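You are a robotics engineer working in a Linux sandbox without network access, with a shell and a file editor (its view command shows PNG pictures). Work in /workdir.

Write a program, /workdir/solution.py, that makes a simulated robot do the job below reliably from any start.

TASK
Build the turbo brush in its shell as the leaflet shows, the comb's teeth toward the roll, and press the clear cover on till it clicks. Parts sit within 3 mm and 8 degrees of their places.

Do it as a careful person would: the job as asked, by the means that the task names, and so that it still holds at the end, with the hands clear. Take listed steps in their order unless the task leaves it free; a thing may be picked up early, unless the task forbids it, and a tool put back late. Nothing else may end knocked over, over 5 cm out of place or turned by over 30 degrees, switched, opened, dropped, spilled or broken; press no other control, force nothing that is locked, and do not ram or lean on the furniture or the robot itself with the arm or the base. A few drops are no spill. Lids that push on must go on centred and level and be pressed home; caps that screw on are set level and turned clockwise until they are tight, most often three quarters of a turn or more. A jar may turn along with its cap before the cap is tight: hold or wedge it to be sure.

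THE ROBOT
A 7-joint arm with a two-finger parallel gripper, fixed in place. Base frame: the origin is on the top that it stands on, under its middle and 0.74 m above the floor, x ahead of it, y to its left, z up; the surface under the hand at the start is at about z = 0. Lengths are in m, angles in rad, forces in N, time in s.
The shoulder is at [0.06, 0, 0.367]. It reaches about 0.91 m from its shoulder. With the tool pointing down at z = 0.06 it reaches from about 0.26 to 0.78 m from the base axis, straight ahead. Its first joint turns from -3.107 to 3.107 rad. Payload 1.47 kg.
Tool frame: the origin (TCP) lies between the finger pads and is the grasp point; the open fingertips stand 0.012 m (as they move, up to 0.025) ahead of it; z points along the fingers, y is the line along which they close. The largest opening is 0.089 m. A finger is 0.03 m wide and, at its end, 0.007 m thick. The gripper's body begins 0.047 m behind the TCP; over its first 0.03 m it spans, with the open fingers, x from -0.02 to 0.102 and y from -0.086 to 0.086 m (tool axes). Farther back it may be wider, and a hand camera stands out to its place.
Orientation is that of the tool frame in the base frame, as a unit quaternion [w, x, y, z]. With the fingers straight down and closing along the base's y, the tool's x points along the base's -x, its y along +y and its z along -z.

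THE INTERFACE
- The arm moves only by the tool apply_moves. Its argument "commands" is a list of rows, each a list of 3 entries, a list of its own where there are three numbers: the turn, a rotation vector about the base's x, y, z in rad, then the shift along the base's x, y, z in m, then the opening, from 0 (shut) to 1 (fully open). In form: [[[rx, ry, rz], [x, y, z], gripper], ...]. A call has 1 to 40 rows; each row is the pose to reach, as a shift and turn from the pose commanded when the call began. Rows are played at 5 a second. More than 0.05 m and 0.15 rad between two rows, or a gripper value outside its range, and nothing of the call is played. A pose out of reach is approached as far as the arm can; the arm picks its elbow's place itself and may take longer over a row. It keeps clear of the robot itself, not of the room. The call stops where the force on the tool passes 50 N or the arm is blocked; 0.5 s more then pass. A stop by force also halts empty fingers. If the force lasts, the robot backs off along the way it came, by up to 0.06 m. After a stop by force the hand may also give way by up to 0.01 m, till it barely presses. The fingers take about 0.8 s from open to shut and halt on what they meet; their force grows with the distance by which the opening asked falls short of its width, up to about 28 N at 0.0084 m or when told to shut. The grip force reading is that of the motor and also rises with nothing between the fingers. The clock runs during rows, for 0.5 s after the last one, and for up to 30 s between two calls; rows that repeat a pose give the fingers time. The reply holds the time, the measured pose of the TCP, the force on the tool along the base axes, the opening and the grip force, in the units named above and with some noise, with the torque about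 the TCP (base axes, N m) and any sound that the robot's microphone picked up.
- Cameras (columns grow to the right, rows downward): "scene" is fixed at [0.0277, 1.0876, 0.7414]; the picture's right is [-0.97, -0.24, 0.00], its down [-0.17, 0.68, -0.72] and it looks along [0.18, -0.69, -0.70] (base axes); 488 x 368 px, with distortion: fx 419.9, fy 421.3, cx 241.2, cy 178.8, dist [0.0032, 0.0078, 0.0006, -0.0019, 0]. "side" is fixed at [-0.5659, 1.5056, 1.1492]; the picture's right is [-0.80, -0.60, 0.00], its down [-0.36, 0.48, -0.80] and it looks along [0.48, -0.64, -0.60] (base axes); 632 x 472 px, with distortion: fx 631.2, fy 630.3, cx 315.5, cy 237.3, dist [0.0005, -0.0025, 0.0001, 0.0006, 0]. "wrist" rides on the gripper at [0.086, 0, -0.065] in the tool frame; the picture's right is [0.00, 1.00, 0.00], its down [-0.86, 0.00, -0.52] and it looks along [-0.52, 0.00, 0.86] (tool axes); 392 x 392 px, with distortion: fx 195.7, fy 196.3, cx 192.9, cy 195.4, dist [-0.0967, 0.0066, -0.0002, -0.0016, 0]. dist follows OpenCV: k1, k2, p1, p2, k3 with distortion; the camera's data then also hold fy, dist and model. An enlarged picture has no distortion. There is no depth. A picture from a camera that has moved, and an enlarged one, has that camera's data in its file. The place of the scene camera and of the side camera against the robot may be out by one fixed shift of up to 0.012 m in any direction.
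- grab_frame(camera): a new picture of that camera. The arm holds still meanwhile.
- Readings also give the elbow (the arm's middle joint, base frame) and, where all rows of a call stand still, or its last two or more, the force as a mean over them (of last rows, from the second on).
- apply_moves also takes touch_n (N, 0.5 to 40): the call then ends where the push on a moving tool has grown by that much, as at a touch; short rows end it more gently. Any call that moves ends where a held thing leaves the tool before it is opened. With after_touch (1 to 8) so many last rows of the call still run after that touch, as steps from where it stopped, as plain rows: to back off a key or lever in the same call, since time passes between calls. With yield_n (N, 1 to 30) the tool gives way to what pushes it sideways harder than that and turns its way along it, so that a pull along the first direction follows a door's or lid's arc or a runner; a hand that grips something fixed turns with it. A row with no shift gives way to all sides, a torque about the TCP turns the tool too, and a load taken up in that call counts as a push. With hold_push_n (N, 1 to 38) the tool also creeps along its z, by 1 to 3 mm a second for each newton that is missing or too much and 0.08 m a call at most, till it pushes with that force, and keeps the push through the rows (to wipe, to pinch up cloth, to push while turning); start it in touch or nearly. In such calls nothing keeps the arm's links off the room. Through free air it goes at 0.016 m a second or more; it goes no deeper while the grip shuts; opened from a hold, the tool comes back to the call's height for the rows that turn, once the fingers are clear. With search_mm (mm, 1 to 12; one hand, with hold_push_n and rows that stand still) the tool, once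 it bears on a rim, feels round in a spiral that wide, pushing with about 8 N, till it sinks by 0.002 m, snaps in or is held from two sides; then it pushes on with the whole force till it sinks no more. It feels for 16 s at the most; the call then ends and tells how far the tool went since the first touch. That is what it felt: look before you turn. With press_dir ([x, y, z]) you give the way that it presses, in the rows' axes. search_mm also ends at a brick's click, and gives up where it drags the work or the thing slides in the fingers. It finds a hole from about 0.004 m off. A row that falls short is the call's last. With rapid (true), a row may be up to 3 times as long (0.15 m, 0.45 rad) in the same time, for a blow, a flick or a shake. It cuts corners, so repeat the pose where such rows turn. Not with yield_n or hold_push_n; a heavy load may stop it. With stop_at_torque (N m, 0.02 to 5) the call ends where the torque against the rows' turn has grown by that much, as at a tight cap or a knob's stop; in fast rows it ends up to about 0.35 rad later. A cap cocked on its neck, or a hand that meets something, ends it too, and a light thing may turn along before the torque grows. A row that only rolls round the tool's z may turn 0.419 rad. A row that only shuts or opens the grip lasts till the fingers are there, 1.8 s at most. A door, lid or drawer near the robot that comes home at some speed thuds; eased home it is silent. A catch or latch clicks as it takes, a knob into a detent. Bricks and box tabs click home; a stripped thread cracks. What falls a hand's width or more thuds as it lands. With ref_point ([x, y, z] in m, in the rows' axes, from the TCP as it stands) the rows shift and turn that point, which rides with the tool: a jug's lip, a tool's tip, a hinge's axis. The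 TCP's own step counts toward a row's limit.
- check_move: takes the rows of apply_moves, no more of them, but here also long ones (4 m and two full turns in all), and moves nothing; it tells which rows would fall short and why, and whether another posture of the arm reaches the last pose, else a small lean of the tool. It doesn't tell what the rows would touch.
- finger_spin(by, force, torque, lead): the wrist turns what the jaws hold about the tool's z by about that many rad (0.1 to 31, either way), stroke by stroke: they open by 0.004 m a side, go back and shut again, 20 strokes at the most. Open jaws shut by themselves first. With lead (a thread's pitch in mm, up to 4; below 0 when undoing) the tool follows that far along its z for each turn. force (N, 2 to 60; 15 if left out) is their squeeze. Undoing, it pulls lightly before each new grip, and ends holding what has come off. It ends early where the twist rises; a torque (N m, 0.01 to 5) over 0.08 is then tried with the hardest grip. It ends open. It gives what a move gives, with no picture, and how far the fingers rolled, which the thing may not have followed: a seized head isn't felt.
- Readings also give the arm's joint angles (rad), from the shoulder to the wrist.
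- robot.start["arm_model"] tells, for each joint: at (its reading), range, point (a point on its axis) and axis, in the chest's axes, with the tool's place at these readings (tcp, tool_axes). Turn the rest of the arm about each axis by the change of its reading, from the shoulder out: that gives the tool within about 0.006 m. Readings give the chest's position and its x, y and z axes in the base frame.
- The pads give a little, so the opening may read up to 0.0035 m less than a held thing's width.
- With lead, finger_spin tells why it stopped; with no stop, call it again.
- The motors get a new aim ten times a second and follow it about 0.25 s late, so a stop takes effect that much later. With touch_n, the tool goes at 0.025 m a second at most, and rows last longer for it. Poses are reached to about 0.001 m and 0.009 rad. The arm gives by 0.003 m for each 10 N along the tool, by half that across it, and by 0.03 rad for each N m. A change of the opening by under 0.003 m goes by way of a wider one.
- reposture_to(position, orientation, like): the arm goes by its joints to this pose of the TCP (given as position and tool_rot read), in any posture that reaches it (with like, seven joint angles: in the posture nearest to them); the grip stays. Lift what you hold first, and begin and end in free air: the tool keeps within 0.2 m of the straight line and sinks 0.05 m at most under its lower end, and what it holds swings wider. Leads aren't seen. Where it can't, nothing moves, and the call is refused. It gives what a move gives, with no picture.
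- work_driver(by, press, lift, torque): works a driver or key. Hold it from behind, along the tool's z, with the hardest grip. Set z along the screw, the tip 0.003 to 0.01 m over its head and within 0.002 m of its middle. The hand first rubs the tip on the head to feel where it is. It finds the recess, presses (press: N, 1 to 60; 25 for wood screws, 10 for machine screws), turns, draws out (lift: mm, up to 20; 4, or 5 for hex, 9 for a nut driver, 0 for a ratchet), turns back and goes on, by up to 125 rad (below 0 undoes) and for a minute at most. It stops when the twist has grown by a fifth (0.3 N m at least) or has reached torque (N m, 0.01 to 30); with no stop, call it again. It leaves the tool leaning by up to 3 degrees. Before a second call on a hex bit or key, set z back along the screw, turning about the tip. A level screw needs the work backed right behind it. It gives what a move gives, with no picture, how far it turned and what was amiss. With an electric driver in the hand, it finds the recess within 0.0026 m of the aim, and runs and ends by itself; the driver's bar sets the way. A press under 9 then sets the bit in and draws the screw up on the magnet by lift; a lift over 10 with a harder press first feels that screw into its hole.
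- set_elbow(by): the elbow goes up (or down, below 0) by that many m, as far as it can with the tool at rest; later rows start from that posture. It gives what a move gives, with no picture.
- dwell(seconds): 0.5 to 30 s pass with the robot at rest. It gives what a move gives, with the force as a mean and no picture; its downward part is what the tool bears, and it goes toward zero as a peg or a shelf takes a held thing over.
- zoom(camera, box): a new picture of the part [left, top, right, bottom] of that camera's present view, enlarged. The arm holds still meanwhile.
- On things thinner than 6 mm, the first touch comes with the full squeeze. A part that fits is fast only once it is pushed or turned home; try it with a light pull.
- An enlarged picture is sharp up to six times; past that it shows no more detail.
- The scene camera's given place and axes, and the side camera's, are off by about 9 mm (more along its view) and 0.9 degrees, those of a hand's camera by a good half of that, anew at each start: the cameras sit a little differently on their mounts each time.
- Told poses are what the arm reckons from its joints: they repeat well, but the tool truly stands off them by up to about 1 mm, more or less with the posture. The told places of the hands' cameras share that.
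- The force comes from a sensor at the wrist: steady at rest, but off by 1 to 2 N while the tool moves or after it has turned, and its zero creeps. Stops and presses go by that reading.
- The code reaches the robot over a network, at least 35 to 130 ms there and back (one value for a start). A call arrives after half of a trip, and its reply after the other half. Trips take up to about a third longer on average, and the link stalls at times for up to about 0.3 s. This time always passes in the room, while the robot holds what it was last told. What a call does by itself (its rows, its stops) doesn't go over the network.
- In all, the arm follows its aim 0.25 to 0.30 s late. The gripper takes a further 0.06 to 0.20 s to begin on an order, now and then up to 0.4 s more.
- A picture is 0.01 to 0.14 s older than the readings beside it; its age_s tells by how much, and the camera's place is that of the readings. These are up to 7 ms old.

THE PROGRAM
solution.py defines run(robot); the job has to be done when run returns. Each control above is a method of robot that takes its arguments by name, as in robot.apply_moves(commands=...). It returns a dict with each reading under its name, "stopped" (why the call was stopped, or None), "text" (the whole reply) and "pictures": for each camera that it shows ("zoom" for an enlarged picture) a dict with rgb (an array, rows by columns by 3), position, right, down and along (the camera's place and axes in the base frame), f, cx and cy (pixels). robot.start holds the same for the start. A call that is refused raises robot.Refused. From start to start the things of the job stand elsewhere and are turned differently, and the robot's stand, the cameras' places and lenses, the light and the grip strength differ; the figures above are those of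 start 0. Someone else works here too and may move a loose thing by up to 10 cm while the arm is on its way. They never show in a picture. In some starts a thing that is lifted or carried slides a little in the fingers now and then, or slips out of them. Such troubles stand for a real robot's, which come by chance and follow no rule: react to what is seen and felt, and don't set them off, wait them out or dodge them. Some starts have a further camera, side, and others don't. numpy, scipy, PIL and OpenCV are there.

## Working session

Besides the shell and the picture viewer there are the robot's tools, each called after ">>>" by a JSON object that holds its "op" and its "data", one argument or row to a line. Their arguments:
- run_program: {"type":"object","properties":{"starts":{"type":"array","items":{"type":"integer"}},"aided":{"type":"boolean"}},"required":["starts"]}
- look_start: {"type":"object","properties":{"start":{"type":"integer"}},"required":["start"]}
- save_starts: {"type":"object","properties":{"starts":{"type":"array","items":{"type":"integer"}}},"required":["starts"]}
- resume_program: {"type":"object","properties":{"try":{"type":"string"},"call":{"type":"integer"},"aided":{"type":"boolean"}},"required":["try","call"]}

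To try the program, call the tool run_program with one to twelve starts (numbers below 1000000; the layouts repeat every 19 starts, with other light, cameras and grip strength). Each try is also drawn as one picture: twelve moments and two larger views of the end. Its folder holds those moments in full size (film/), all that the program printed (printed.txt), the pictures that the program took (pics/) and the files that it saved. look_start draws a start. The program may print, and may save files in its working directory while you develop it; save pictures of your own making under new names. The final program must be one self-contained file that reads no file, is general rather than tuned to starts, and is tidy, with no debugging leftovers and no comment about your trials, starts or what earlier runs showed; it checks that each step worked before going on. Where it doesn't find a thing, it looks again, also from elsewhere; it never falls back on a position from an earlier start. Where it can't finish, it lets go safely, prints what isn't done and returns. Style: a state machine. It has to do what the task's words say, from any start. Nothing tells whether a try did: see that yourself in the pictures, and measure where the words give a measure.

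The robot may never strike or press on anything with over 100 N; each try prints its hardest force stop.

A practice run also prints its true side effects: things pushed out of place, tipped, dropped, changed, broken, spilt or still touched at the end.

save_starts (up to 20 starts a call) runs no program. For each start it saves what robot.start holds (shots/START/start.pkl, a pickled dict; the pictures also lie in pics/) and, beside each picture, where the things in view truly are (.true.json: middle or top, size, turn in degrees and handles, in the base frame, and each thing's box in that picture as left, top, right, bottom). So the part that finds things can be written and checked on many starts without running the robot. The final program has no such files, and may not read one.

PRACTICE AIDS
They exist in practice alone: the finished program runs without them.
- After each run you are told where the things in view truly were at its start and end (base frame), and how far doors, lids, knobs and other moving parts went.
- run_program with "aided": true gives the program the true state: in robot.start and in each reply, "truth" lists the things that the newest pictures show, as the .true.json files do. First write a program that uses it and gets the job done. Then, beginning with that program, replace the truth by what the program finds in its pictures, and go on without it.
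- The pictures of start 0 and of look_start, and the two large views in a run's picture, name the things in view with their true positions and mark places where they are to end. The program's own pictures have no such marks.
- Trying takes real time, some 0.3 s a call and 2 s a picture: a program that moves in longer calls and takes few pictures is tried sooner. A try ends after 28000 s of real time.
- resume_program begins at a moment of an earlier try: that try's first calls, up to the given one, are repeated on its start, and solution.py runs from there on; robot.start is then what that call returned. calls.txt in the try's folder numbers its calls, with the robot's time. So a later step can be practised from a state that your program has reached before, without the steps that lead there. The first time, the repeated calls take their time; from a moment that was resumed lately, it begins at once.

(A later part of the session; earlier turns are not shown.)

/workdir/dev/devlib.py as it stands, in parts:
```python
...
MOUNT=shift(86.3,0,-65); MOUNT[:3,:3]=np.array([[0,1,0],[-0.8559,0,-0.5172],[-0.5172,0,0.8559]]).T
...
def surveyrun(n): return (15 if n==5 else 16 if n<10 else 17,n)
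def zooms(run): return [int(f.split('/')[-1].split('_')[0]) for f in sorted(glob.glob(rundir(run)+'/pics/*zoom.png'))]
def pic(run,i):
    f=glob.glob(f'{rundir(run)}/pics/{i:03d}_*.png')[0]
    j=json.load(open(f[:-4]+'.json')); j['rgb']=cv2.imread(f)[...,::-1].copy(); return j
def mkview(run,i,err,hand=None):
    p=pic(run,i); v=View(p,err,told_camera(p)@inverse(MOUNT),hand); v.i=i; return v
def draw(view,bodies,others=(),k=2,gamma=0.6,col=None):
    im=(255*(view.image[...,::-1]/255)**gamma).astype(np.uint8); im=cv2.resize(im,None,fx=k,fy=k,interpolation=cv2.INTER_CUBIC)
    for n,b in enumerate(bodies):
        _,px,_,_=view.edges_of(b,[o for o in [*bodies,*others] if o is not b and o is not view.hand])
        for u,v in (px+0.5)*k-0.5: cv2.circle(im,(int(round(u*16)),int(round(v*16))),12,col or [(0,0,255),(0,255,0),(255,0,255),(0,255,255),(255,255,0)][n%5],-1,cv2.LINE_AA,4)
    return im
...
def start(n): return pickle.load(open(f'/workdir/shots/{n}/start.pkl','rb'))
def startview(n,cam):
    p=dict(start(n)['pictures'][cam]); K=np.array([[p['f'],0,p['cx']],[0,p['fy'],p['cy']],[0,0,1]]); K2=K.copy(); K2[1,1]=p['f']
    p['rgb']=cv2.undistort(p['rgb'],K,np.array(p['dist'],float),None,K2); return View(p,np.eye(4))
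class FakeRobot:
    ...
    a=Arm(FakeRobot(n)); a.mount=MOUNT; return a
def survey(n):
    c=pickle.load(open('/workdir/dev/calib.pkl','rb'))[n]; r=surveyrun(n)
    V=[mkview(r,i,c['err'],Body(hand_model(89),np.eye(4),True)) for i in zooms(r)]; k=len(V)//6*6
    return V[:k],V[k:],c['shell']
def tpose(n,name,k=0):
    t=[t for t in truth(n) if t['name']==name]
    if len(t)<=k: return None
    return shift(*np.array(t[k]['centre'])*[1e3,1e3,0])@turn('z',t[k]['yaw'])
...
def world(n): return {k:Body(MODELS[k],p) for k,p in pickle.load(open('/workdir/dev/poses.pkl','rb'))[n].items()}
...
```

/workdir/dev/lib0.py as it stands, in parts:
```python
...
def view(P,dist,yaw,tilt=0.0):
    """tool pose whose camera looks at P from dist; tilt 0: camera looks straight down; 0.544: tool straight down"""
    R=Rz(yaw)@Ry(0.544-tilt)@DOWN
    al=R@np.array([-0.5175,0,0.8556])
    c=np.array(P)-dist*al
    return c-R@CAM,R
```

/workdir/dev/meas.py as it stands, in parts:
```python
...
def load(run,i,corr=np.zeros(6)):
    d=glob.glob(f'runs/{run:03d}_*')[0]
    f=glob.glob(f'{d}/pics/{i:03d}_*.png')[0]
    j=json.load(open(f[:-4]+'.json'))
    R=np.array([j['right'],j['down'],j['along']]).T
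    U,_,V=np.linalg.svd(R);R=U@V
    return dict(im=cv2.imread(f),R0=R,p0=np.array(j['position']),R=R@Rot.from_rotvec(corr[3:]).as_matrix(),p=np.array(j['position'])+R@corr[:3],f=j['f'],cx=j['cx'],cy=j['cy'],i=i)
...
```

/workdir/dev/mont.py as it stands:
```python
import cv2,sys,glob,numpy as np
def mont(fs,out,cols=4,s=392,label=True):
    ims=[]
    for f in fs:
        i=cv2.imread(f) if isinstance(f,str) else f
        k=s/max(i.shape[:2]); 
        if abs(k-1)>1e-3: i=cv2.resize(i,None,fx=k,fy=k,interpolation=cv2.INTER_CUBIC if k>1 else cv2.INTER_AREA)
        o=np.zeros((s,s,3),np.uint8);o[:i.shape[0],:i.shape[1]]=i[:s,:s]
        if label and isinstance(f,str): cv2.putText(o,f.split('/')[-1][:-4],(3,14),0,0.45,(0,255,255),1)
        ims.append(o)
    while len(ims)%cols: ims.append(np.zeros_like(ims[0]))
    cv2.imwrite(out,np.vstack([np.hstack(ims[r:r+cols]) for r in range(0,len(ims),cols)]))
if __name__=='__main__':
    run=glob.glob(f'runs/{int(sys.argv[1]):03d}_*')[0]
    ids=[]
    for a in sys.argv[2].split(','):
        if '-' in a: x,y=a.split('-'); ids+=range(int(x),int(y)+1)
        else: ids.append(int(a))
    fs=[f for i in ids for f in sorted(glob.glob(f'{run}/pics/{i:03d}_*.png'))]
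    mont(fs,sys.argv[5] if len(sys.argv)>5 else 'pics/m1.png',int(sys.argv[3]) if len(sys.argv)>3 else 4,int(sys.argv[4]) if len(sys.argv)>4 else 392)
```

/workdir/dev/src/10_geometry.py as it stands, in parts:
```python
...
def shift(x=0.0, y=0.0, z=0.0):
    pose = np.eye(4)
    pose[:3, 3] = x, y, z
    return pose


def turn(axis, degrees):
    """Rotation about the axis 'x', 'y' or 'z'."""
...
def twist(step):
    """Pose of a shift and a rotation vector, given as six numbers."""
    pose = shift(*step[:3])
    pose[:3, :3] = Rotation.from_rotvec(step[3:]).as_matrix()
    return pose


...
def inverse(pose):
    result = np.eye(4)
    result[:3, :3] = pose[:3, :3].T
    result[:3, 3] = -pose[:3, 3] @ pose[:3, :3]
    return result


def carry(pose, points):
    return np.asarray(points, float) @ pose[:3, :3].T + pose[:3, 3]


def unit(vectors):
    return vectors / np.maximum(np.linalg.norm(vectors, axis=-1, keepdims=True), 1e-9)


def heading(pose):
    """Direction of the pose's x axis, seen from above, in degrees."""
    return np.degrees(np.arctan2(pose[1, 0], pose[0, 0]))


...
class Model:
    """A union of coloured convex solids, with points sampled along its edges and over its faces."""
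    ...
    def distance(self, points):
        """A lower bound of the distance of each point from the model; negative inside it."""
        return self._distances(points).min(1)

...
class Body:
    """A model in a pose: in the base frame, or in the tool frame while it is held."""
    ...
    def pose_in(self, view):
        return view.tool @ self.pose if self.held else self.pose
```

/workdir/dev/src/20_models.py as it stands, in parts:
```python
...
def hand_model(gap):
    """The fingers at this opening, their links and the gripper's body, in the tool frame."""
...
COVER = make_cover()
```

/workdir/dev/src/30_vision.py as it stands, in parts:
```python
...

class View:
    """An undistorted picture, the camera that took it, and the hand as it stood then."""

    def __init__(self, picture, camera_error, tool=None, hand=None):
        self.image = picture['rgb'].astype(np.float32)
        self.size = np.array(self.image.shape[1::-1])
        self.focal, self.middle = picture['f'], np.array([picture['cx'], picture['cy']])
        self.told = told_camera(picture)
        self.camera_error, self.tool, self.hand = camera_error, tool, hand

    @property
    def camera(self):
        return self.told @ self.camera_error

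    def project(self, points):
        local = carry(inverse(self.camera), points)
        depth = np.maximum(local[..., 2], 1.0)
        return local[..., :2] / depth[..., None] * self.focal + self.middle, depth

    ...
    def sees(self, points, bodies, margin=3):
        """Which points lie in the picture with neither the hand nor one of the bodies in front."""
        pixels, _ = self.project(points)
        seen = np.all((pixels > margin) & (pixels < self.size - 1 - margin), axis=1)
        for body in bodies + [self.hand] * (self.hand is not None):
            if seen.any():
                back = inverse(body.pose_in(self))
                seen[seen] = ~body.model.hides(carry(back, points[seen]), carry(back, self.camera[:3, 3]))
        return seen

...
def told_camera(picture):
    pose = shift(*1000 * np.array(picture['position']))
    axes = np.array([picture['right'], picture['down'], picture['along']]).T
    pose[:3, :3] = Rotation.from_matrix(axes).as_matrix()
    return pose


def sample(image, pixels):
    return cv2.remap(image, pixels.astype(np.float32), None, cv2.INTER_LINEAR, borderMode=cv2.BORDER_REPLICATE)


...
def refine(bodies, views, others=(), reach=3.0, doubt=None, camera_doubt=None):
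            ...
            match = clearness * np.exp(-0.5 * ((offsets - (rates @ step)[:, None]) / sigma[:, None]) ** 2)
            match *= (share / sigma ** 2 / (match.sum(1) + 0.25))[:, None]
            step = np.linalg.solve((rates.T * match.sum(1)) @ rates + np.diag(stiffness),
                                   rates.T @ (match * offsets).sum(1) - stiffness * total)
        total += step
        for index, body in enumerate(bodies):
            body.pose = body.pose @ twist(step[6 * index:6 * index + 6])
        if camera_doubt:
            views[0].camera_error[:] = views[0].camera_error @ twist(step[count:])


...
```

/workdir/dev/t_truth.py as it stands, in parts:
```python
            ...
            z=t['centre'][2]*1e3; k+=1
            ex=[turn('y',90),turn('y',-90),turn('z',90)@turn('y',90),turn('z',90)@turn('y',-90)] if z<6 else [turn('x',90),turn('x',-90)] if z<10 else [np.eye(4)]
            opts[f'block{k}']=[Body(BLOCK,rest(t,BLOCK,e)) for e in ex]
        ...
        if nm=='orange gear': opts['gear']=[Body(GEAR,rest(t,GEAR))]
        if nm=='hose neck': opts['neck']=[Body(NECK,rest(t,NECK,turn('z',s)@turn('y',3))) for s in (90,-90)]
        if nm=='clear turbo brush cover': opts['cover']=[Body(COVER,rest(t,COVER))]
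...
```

View /workdir/pics/v1.png

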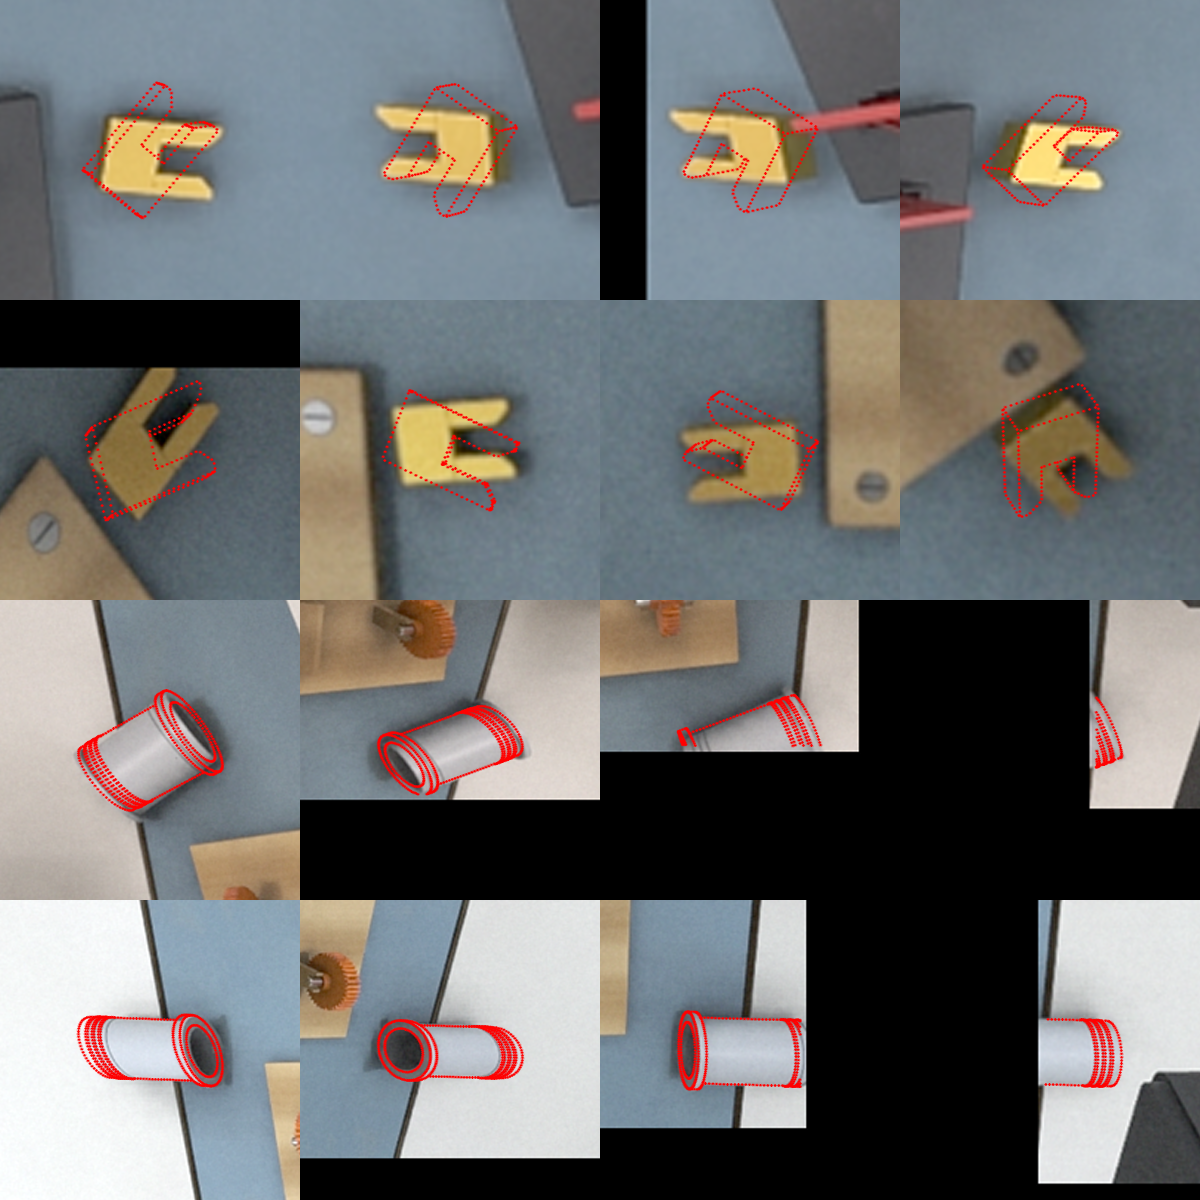

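```bash
cd /workdir/dev; python - <<'E'
s=open('t_truth.py').read()
s=s.replace("[turn('y',90),turn('y',-90),turn('z',90)@turn('y',90),turn('z',90)@turn('y',-90)] if z<6","[turn('z',a)@turn('y',90) for a in range(0,360,20)] if z<6")
s=s.replace("turn('z',s)@turn('y',3))) for s in (90,-90)]","turn('z',s+d)@turn('y',3)@shift(e))) for s in (90,-90) for d in (-8,0,8) for e in (-3,0,3)]")
open('t_truth.py','w').write(s)
E
python t_truth.py | sed -n '1,2p;18,19p'
cat > col1.py <<'E'
from devlib import *
D={}
rng=np.random.default_rng(0)
for n in range(19):
    V,C,S=survey(n); W=world(n); bodies=list(W.values())
    g=carry(S,np.c_[rng.uniform(-340,380,3000),rng.uniform(-230,200,3000),np.full(3000,.5)])
    g=g[np.all([b.model.distance(carry(inverse(b.pose),g))>12 for b in bodies],0)]
    gw=carry(S,np.c_[rng.uniform(-600,-400,600),rng.uniform(-200,200,600),np.full(600,.5)])
    cov=Body(Model(9,x=COVER.solids),W['cover'].pose)
    for vi,v in enumerate(V+C):
        im=cv2.GaussianBlur(v.image,(0,0),1)
        def add(name,pts,occ):
            ok=v.sees(pts,occ,6)
            if ok.sum()>2: D.setdefault(name,[]).append((n,vi,sample(im,v.project(pts[ok])[0][None])[0]))
        add('table',g,bodies+[cov]); add('wtable',gw,bodies)
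        for k,b in W.items():
            m=b.model; P=carry(b.pose,m.skin[:,0]); N=m.skin[:,1]@b.pose[:3,:3].T
            f=(unit(v.camera[:3,3]-P)*N).sum(1)>0.4
            for c in set(m.colours):
                s=np.flatnonzero(f&(m.skin_colour==c)); s=s[rng.permutation(len(s))[:150]]
                if len(s) and not(k=='stand' and c=='white'): add(k.rstrip('12')+':'+c,P[s],bodies+[cov]*(k!='cover'))
pickle.dump(D,open('colours.pkl','wb'))
for n in range(19):
    t=[(vi,np.median(x,0)) for m,vi,x in D['table'] if m==n and len(x)>30]; a=np.array([x for _,x in t])
    print(n,np.median(a,0),'lum by view',a[:,1].astype(int))
E
python col1.py
```

```text
0: comb 0.81 block1 0.83 block2 0.85 roll 0.75 turbine 0.69 gear 0.75 neck 0.77 cover 0.56 comb board 0.75 axle board 0.63 leaflet 0.65 
1: comb 0.77 block1 0.78 block2 0.83 roll 0.74 turbine 0.68 gear 0.70 neck 0.67 cover 0.52 comb board 0.69 axle board 0.62 leaflet 0.63 
17: comb 0.63 block1 0.69 block2 0.78 roll 0.72 turbine 0.70 gear 0.68 neck 0.60 cover 0.55 comb board 0.63 axle board 0.57 leaflet 0.57 
18: comb 0.73 block1 0.77 block2 0.76 roll 0.72 turbine 0.65 gear 0.63 neck 0.63 cover 0.54 comb board 0.69 axle board 0.59 leaflet 0.60 
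0 [104.14 124.99 141.88] lum by view [130 146 124 115  99 125 118 127 110 132 146 111 130 135 146 111 125 138 116 128 108 132 115 127 119 115 121 117]
1 [ 82.67 101.81 113.54] lum by view [110 104 112  89 113 114 100 106  65 109 108  88 102 111 112  91  88 104  99  90 122  95 101  95  97 101 100]
2 [ 94.88 115.   123.1 ] lum by view [137 142 115  91 132 115  90 125 147 114 123 146 140 114 102 108 124 104  91 117 112  95 110 102 120 112]
3 [ 96.98 111.19 118.73] lum by view [128 121 107  95 108  90 107 121 120 131 131 124 111  94 100 112 112 106 120 123  85  98 108 110]
4 [ 86.33  98.98 105.45] lum by view [104 113 112  89  96 104  93  98  69 117 114  93  91 111 111  85  95 100  98  91 108  94 104  81  81 114 116]
5 [ 80.26  93.78 100.95] lum by view [ 88  44  96  89 110  95  54  65 103  98  89  43  85 119 114 112 107 102  75  87  97  93 111  88  88]
6 [ 77.52  98.63 119.44] lum by view [104  58  98 126 120  94  57  93  93 110  95  55  94 116 123 128 112  84  99 100 117  97  84]
7 [ 85.72 101.91 105.87] lum by view [128 117 111  97 100 115  99  90  81 101 113 100 103 109 115  98  97 101 106  82  95 110 102 109  95  93 108 104]
8 [ 84.74 103.36 111.79] lum by view [113 121 116  97 100 102 103  73 105 117 107  97 115 117  93  99 107 100  88  89  97 111  98  98 103 115 113]
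9 [109.05 124.3  125.22] lum by view [135 138 123  91 124 122 105 110 141 152 148 154 133 134 107 123 143 131 130 143 124 119 116 119 121]
10 [ 86.82 104.08 118.45] lum by view [120 120  96 106 105 100  87 107 113  89  92 113 121  96 102 107 105 100  90 119  96 101  94  96 114 108]
11 [ 92.93 113.17 129.31] lum by view [138 122 113  86 101  82  98 130 122 129 139 132 123  97 101 108 106 121 111 104 112 100 125 114]
12 [75.71 89.26 98.97] lum by view [ 89  95  42  92 112 114  88  53  94 100  82  95  89  95  78  86  84  88  91  86]
13 [103.73 125.02 142.61] lum by view [141 111 132 120 113 125 111 130 138 147 137 127 139 116 124 127 133 120 119 126 123 120 115 114 139]
14 [118.12 139.7  153.71] lum by view [159 181 129 134 137 139 112 146 158 135 117 157 162 120 145 139 146 137 122 141 143 126 132 126 165 144]
15 [ 70.24  91.86 105.09] lum by view [ 87 102  86  96  91 107  98  88  54  80  93 103 109  99  93  92  90  80  91  77  89]
16 [100.09 114.14 116.97] lum by view [122 125 105 107 109 104  82 124 121 107 125 121 123 109 104 118 105 100 116 118 105 110 114 127 115]
17 [ 81.14 100.67 114.31] lum by view [ 92  57  95 113 142 130 108 140  66 105 110 103  57  86 122 120 135 123 114  71  97  97  91  86  86  92]
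18 [106.82 125.04 135.95] lum by view [144 154 130  98 104 107 137 149 125 130 152 135 118 103 105 107 101 100 155 133 101 110 103 144 141]
```

```bash
cd /workdir/dev; cat > col2.py <<'E'
from devlib import *
D=pickle.load(open('colours.pkl','rb'))
ref={n:np.median(np.vstack([x for m,vi,x in D['table'] if m==n]),0) for n in range(19)}
def feat(x,r):
    l=np.log((x+8)/(r+8)); return np.c_[l[:,0]-l[:,1],l[:,2]-l[:,1],l.mean(1)]
F={k:np.vstack([feat(x,ref[n]) for n,vi,x in v]) for k,v in D.items()}
for k,f in F.items():
    p=np.percentile(f,[10,50,90],axis=0); print(f'{k:18s}{len(f):7d}  rg',p[:,0],' bg',p[:,1],' L',p[:,2])
names=['table','wtable','board:wood','shell:dark','comb:red','block:brass','roll:purple','turbine:green','gear:orange','neck:grey','cover:clear','cover:purple','leaflet:white','comb board:dark']
cols=[(200,140,60),(150,150,150),(90,150,200),(40,40,40),(0,0,255),(0,200,230),(200,0,130),(0,170,0),(0,120,255),(255,0,0),(255,150,255),(120,0,90),(0,90,90),(0,0,0)]
ims=[]
for (a,b,ra,rb) in ((0,1,(-.9,1.7),(-1.7,1.1)),(0,1,(-.1,.5),(-.4,.2)),(1,2,(-1.4,.4),(-1.5,1.3))):
    im=np.full((640,640,3),255,np.uint8); pts=[]
    for k,c in zip(names,cols):
        f=F[k][np.random.permutation(len(F[k]))[:900]]
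        pts+=[(int((x[a]-ra[0])/(ra[1]-ra[0])*640),int(640-(x[b]-rb[0])/(rb[1]-rb[0])*640),c) for x in f]
    for i in np.random.permutation(len(pts)): cv2.circle(im,pts[i][:2],1,pts[i][2],-1)
    ims.append(im)
for i,(k,c) in enumerate(zip(names,cols)): cv2.putText(ims[0],k,(5,15+16*i),0,.5,c,1)
cv2.imwrite('/workdir/pics/v1.png',np.hstack(ims))
E
python col2.py
```

```text
table              133509  rg [-0.01  0.    0.02]  bg [-0.01 -0.    0.01]  L [-0.25  0.    0.15]
shell:dark          22143  rg [0.11 0.14 0.18]  bg [-0.08 -0.05 -0.02]  L [-1.29 -0.67 -0.28]
board:white         12662  rg [0.18 0.19 0.21]  bg [-0.15 -0.13 -0.11]  L [0.1  0.4  0.58]
board:wood          11165  rg [0.32 0.37 0.41]  bg [-0.47 -0.42 -0.32]  L [-0.36 -0.01  0.24]
block:brass         22078  rg [0.21 0.33 0.48]  bg [-0.91 -0.69 -0.38]  L [-0.73 -0.42  0.11]
neck:mark            4639  rg [0.14 0.16 0.17]  bg [-0.1  -0.07 -0.06]  L [-1.04 -0.32  0.24]
neck:grey           13081  rg [0.14 0.16 0.17]  bg [-0.09 -0.07 -0.06]  L [-0.39  0.17  0.42]
comb board:dark     12548  rg [0.14 0.17 0.2 ]  bg [-0.08 -0.07 -0.04]  L [-0.96 -0.64 -0.48]
roll:purple         11961  rg [0.23 0.46 0.57]  bg [-0.06  0.4   0.63]  L [-0.95 -0.52 -0.14]
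roll:steel           1540  rg [0.15 0.21 0.28]  bg [-0.23 -0.15 -0.09]  L [-0.56 -0.13  0.33]
roll:white           2532  rg [0.19 0.2  0.28]  bg [-0.16 -0.14  0.06]  L [-0.42  0.18  0.48]
axle board:wood     11351  rg [0.33 0.37 0.42]  bg [-0.49 -0.44 -0.38]  L [-0.59 -0.01  0.25]
wtable              22200  rg [0.18 0.19 0.21]  bg [-0.14 -0.13 -0.12]  L [0.31 0.56 0.77]
comb:red             8143  rg [0.88 1.1  1.24]  bg [-0.14 -0.11 -0.08]  L [-1.24 -0.83 -0.27]
cover:clear         12306  rg [0.12 0.14 0.19]  bg [0.   0.03 0.05]  L [-0.28 -0.12  0.03]
cover:rim            5030  rg [0.17 0.21 0.37]  bg [-0.01  0.04  0.44]  L [-1.05 -0.36 -0.13]
cover:purple         3922  rg [0.35 0.55 0.63]  bg [0.34 0.61 0.72]  L [-0.86 -0.53 -0.29]
turbine:green       12348  rg [-0.75 -0.49 -0.14]  bg [-0.91 -0.77 -0.59]  L [-1.44 -0.91 -0.41]
turbine:steel        2281  rg [0.05 0.21 0.36]  bg [-0.46 -0.22 -0.13]  L [-0.71 -0.13  0.38]
turbine:brass        2258  rg [0.4  0.48 0.52]  bg [-1.28 -1.02 -0.68]  L [-1.1  -0.66 -0.15]
gear:orange          6763  rg [0.67 0.83 0.91]  bg [-1.09 -0.83 -0.52]  L [-0.99 -0.57 -0.14]
gear:steel            993  rg [0.23 0.33 0.48]  bg [-0.38 -0.24 -0.14]  L [-0.6  -0.22  0.27]
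leaflet:white        2420  rg [0.18 0.19 0.21]  bg [-0.14 -0.12 -0.1 ]  L [-0.28  0.44  0.6 ]
stand:dark           1355  rg [0.14 0.17 0.2 ]  bg [-0.11 -0.07 -0.04]  L [-1.28 -0.87 -0.44]
```

View /workdir/pics/v1.png

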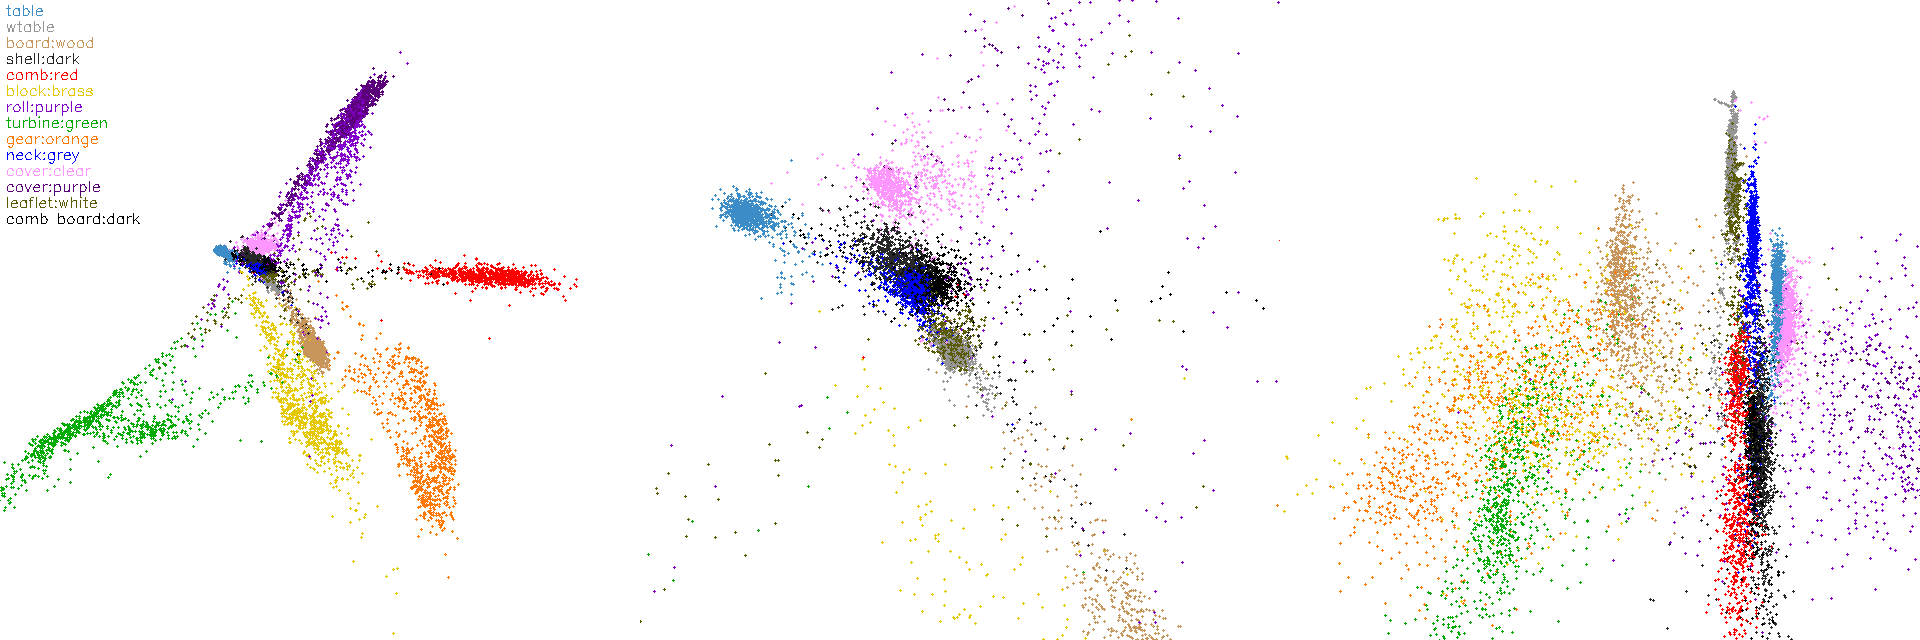

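```bash
cd /workdir/dev; cat > v2.py <<'E'
from devlib import *
r=surveyrun(3)
for i in zooms(r)[:7]:
    p=pic(r,i); h,w=p['rgb'].shape[:2]; print(i,w,h,round(p['f'],1),np.round([-p['cx']/p['f'],(w-1-p['cx'])/p['f'],-p['cy']/p['f'],(h-1-p['cy'])/p['f']],3).tolist(),np.round(np.array(p['position'])*1000,2),p['along'], p['rgb'].mean().round())
for n in range(19):
    s=start(n); p=s['pictures']['wrist']; print(n,s['position'],p['rgb'].shape,round(p['f']),np.round(p['dist'][:2],3),np.round(world(n)['shell'].pose[:2,3]),round(heading(world(n)['shell'].pose)))
E
python v2.py
```

```text
7 392 392 375.4 [-1.314, -0.273, -1.331, -0.289] [335.7 170.8 428.6] [-0.0011, 0.2775, -0.9608] 112.0
8 392 392 455.5 [-0.407, 0.451, -1.145, -0.287] [335.7 170.8 428.6] [-0.0011, 0.2775, -0.9608] 118.0
9 392 392 349.2 [0.308, 1.428, -1.399, -0.28] [335.7 170.8 428.6] [-0.0011, 0.2775, -0.9608] 82.0
10 392 392 460.3 [-1.124, -0.274, -0.488, 0.362] [335.7 170.8 428.6] [-0.0011, 0.2775, -0.9608] 90.0
11 392 392 531.4 [-0.351, 0.385, -0.425, 0.311] [335.7 170.8 428.6] [-0.0011, 0.2775, -0.9608] 92.0
12 392 392 441.2 [0.306, 1.192, -0.508, 0.378] [335.7 170.8 428.6] [-0.0011, 0.2775, -0.9608] 117.0
16 392 392 375.4 [-1.314, -0.273, -1.331, -0.289] [484.8 275.8 428.7] [0.0018, -0.2786, -0.9604] 129.0
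0 [0.4531, 0.2278, 0.3132] (392, 392, 3) 196 [-0.1   0.01] [258. 495.] -90
1 [0.4605, -0.0464, 0.2662] (392, 392, 3) 196 [-0.1   0.01] [532. 167.] -135
2 [0.3728, 0.1366, 0.2946] (392, 392, 3) 196 [-0.1   0.01] [ 540. -175.] -45
3 [0.4341, 0.1708, 0.2775] (392, 392, 3) 196 [-0.1   0.01] [555. 209.] 0
4 [0.4638, -0.02, 0.2964] (392, 392, 3) 196 [-0.1   0.01] [ 494. -257.] 180
5 [0.2671, -0.2784, 0.2459] (392, 392, 3) 196 [-0.1   0.01] [ 257. -105.] -90
6 [0.2546, -0.3879, 0.2549] (392, 392, 3) 196 [-0.1   0.01] [ 258. -105.] -90
7 [0.4696, -0.2544, 0.2528] (392, 392, 3) 196 [-0.1   0.01] [ 495. -258.] -180
8 [0.2328, -0.3436, 0.3146] (392, 392, 3) 196 [-0.1   0.01] [ 497. -257.] -180
9 [0.4253, -0.0197, 0.3247] (392, 392, 3) 196 [-0.1   0.01] [505. 208.] 0
10 [0.4625, -0.0038, 0.291] (392, 392, 3) 196 [-0.1   0.01] [462.  97.] -135
11 [0.4422, -0.1373, 0.332] (392, 392, 3) 196 [-0.1   0.01] [505. 158.] 0
12 [0.3635, -0.3521, 0.2754] (392, 392, 3) 196 [-0.1   0.01] [ 259. -204.] -90
13 [0.4419, -0.1393, 0.2994] (392, 392, 3) 196 [-0.1   0.01] [505. 258.] 0
14 [0.4521, 0.0983, 0.3324] (392, 392, 3) 196 [-0.1   0.01] [462.  97.] -135
15 [0.3266, -0.2163, 0.3072] (392, 392, 3) 196 [-0.1   0.01] [ 258. -205.] -90
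16 [0.4094, 0.0804, 0.3293] (392, 392, 3) 196 [-0.1   0.01] [532. 168.] -135
17 [0.512, -0.1506, 0.2762] (392, 392, 3) 196 [-0.1   0.01] [ 258. -106.] -90
18 [0.4282, 0.1518, 0.2678] (392, 392, 3) 196 [-0.1   0.01] [504. 108.] 0
```

```bash
cd /workdir/dev; python - <<'E'
s=open('src/30_vision.py').read()
s=s.replace('''class View:
    """An undistorted picture, the camera that took it, and the hand as it stood then."""

    def __init__(self, picture, camera_error, tool=None, hand=None):
''','''NEUTRAL = np.array([0.17, -0.1])
# log(red / green), log(blue / green) and log brightness against the table's, then their spreads:
# along the way from neutral to that tint, across it, and in brightness.
PALETTE = {'table': (0.0, 0.0, -0.1, 0.04, 0.025, 0.5), 'clear': (0.15, 0.04, -0.1, 0.03, 0.035, 0.35),
           'dark': (0.15, -0.06, -0.85, 0.04, 0.04, 0.35), 'grey': (0.155, -0.07, 0.15, 0.02, 0.02, 0.35),
           'white': (0.19, -0.135, 0.4, 0.025, 0.025, 0.45), 'wood': (0.37, -0.43, -0.05, 0.08, 0.035, 0.45),
           'brass': (0.36, -0.76, -0.35, 0.22, 0.08, 0.5), 'orange': (0.82, -0.85, -0.55, 0.25, 0.16, 0.5),
           'red': (1.05, -0.11, -0.8, 0.28, 0.07, 0.5), 'purple': (0.5, 0.5, -0.55, 0.22, 0.08, 0.5),
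           'green': (-0.48, -0.76, -0.9, 0.28, 0.2, 0.55)}


class Optics:
    """What is known of the hand camera: how it sits off its told place, and the table's colour in it."""

    def __init__(self):
        self.error, self.table = np.eye(4), None


class View:
    """An undistorted picture, the camera that took it, and the hand as it stood then."""

    def __init__(self, picture, optics, tool=None, hand=None):
''')
s=s.replace("self.camera_error, self.tool, self.hand = camera_error, tool, hand","self.optics, self.tool, self.hands = optics, tool, [hand] * (hand is not None)")
s=s.replace("return self.told @ self.camera_error\n",'''return self.told @ self.optics.error

    @functools.cached_property
    def colours(self):
        """For each colour of the palette, how likely each pixel is to show it, from 0 to 255."""
        logs = np.log((cv2.GaussianBlur(self.image, (0, 0), 1.0) + 8) / (self.optics.table + 8).astype(np.float32))
        red, blue, light = logs[..., 0] - logs[..., 1], logs[..., 2] - logs[..., 1], logs.mean(2)
        odds = {}
        for name, (mean_red, mean_blue, mean_light, along, across, shade) in PALETTE.items():
            cos, sin = unit(np.array([mean_red, mean_blue]) - NEUTRAL).tolist()
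            r, b = red - mean_red, blue - mean_blue
            misfit = ((cos * r + sin * b) / along) ** 2 + ((cos * b - sin * r) / across) ** 2 + ((light - mean_light) / shade) ** 2
            odds[name] = (1 + misfit / 8) ** -5.5 / (along * across) ** 0.5
        total = sum(odds.values()) + 0.02
        return {name: (255 * odds[name] / total).astype(np.uint8) for name in odds}

    def open_pixels(self, bodies):
        """1 for the pixels that neither the hand nor one of the bodies covers, else 0."""
        mask = np.ones(self.image.shape[:2], np.uint8)
        for body in bodies + self.hands:
            for solid, colour in zip(body.model.solids, body.model.colours):
                pixels, depth = self.project(carry(body.pose_in(self), solid))
                if colour != 'clear' and depth.max() > 20:
                    cv2.fillConvexPoly(mask, cv2.convexHull(np.clip(pixels, -3e4, 3e4).astype(np.int32)), 0)
        return cv2.erode(mask, np.ones((5, 5), np.uint8))
''')
s=s.replace("for body in bodies + [self.hand] * (self.hand is not None):","for body in bodies + self.hands:")
s=s.replace("views[0].camera_error[:] = views[0].camera_error @ twist(step[count:])","views[0].optics.error = views[0].optics.error @ twist(step[count:])")
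s=s.replace('''def sample(image, pixels):
    return cv2.remap(image, pixels.astype(np.float32), None, cv2.INTER_LINEAR, borderMode=cv2.BORDER_REPLICATE)
''','''def stitch(pictures):
    """One picture out of overlapping enlargements that were taken from the same place."""
    spans = np.array([(np.array([(0, 0), np.subtract(p['rgb'].shape[1::-1], 1)]) - (p['cx'], p['cy'])) / p['f'] for p in pictures])
    low, high = spans[:, 0].min(0), spans[:, 1].max(0)
    low = np.where(spans[:, 0] < low + 0.35, spans[:, 0], -np.inf).max(0)
    high = np.where(spans[:, 1] > high - 0.35, spans[:, 1], np.inf).min(0)
    focal = 0.9 * max(picture['f'] for picture in pictures)
    rgb = np.zeros((*((high - low) * focal).astype(int)[::-1], 3), np.uint8)
    for picture, span in sorted(zip(pictures, spans), key=lambda pair: pair[0]['f']):
        scale = np.c_[np.eye(2) * focal / picture['f'], (span[0] - low) * focal]
        cv2.warpAffine(picture['rgb'], scale, rgb.shape[1::-1], rgb, cv2.INTER_CUBIC, cv2.BORDER_TRANSPARENT)
    return {**pictures[0], 'rgb': rgb, 'f': focal, 'cx': -low[0] * focal, 'cy': -low[1] * focal}


def sample(image, pixels, border=cv2.BORDER_REPLICATE):
    return cv2.remap(image, pixels.astype(np.float32), None, cv2.INTER_LINEAR, borderMode=border)
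''')
open('src/30_vision.py','w').write(s)
s=open('devlib.py').read()
s=s.replace("def mkview(run,i,err,hand=None):\n    p=pic(run,i); v=View(p,err,","def optics(err):\n    if isinstance(err,Optics): return err\n    o=Optics(); o.error=err; return o\ndef mkview(run,i,err,hand=None):\n    p=pic(run,i); v=View(p,optics(err),")
s=s.replace(" and o is not view.hand","")
s=s.replace("return View(p,np.eye(4))","return View(p,Optics())")
s=s[:s.index("def survey(n):")]+'''def survey(n):
    c=pickle.load(open('/workdir/dev/calib.pkl','rb'))[n]; r=surveyrun(n); o=optics(c['err']); z=zooms(r); k=len(z)//6*6; H=Body(hand_model(89),np.eye(4),True)
    P=[stitch([pic(r,i) for i in z[j:j+6]]) for j in range(0,k,6)]+[pic(r,i) for i in z[k:]]
    V=[View(p,o,told_camera(p)@inverse(MOUNT),H) for p in P]
    o.table=pickle.load(open('/workdir/dev/tables.pkl','rb'))[n]
    return V[:k//6],V[k//6:],c['shell']
'''+s[s.index("def tpose"):]
open('devlib.py','w').write(s)
import pickle,numpy as np
D=pickle.load(open('colours.pkl','rb'))
pickle.dump({n:np.median(np.vstack([x for m,vi,x in D['table'] if m==n]),0) for n in range(19)},open('tables.pkl','wb'))
E
cat >> devlib.py <<'E'
SHOW={'table':(200,140,60),'clear':(255,170,255),'dark':(60,60,60),'grey':(255,0,0),'white':(255,255,255),'wood':(90,140,180),'brass':(0,255,255),'orange':(0,120,255),'red':(0,0,255),'purple':(200,0,130),'green':(0,170,0)}
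def classes(v,mask=None):
    im=sum(v.colours[k][...,None].astype(np.float32)/255*np.float32(c) for k,c in SHOW.items())
    if mask is not None: im*=0.5+0.5*mask[...,None]
    return im.astype(np.uint8)
E
cat > v2.py <<'E'
from devlib import *
ims=[]
for n,k in ((17,0),(9,2),(12,1)):
    V,C,S=survey(n); v=V[k]; t0=time.time(); v.colours; print(v.size,time.time()-t0); W=world(n)
    ims.append(np.hstack([v.image[...,::-1].astype(np.uint8),classes(v,v.open_pixels([W['stand'],W['leaflet']]))]))
ims=[cv2.resize(i,(1900,int(1900*i.shape[0]/i.shape[1])),interpolation=cv2.INTER_AREA) for i in ims]
cv2.imwrite('/workdir/pics/v1.png',np.vstack(ims))
E
python v2.py
```

```text
[1107  696] 0.13820409774780273
[1107  696] 0.12035393714904785
[1107  696] 0.11063027381896973
```

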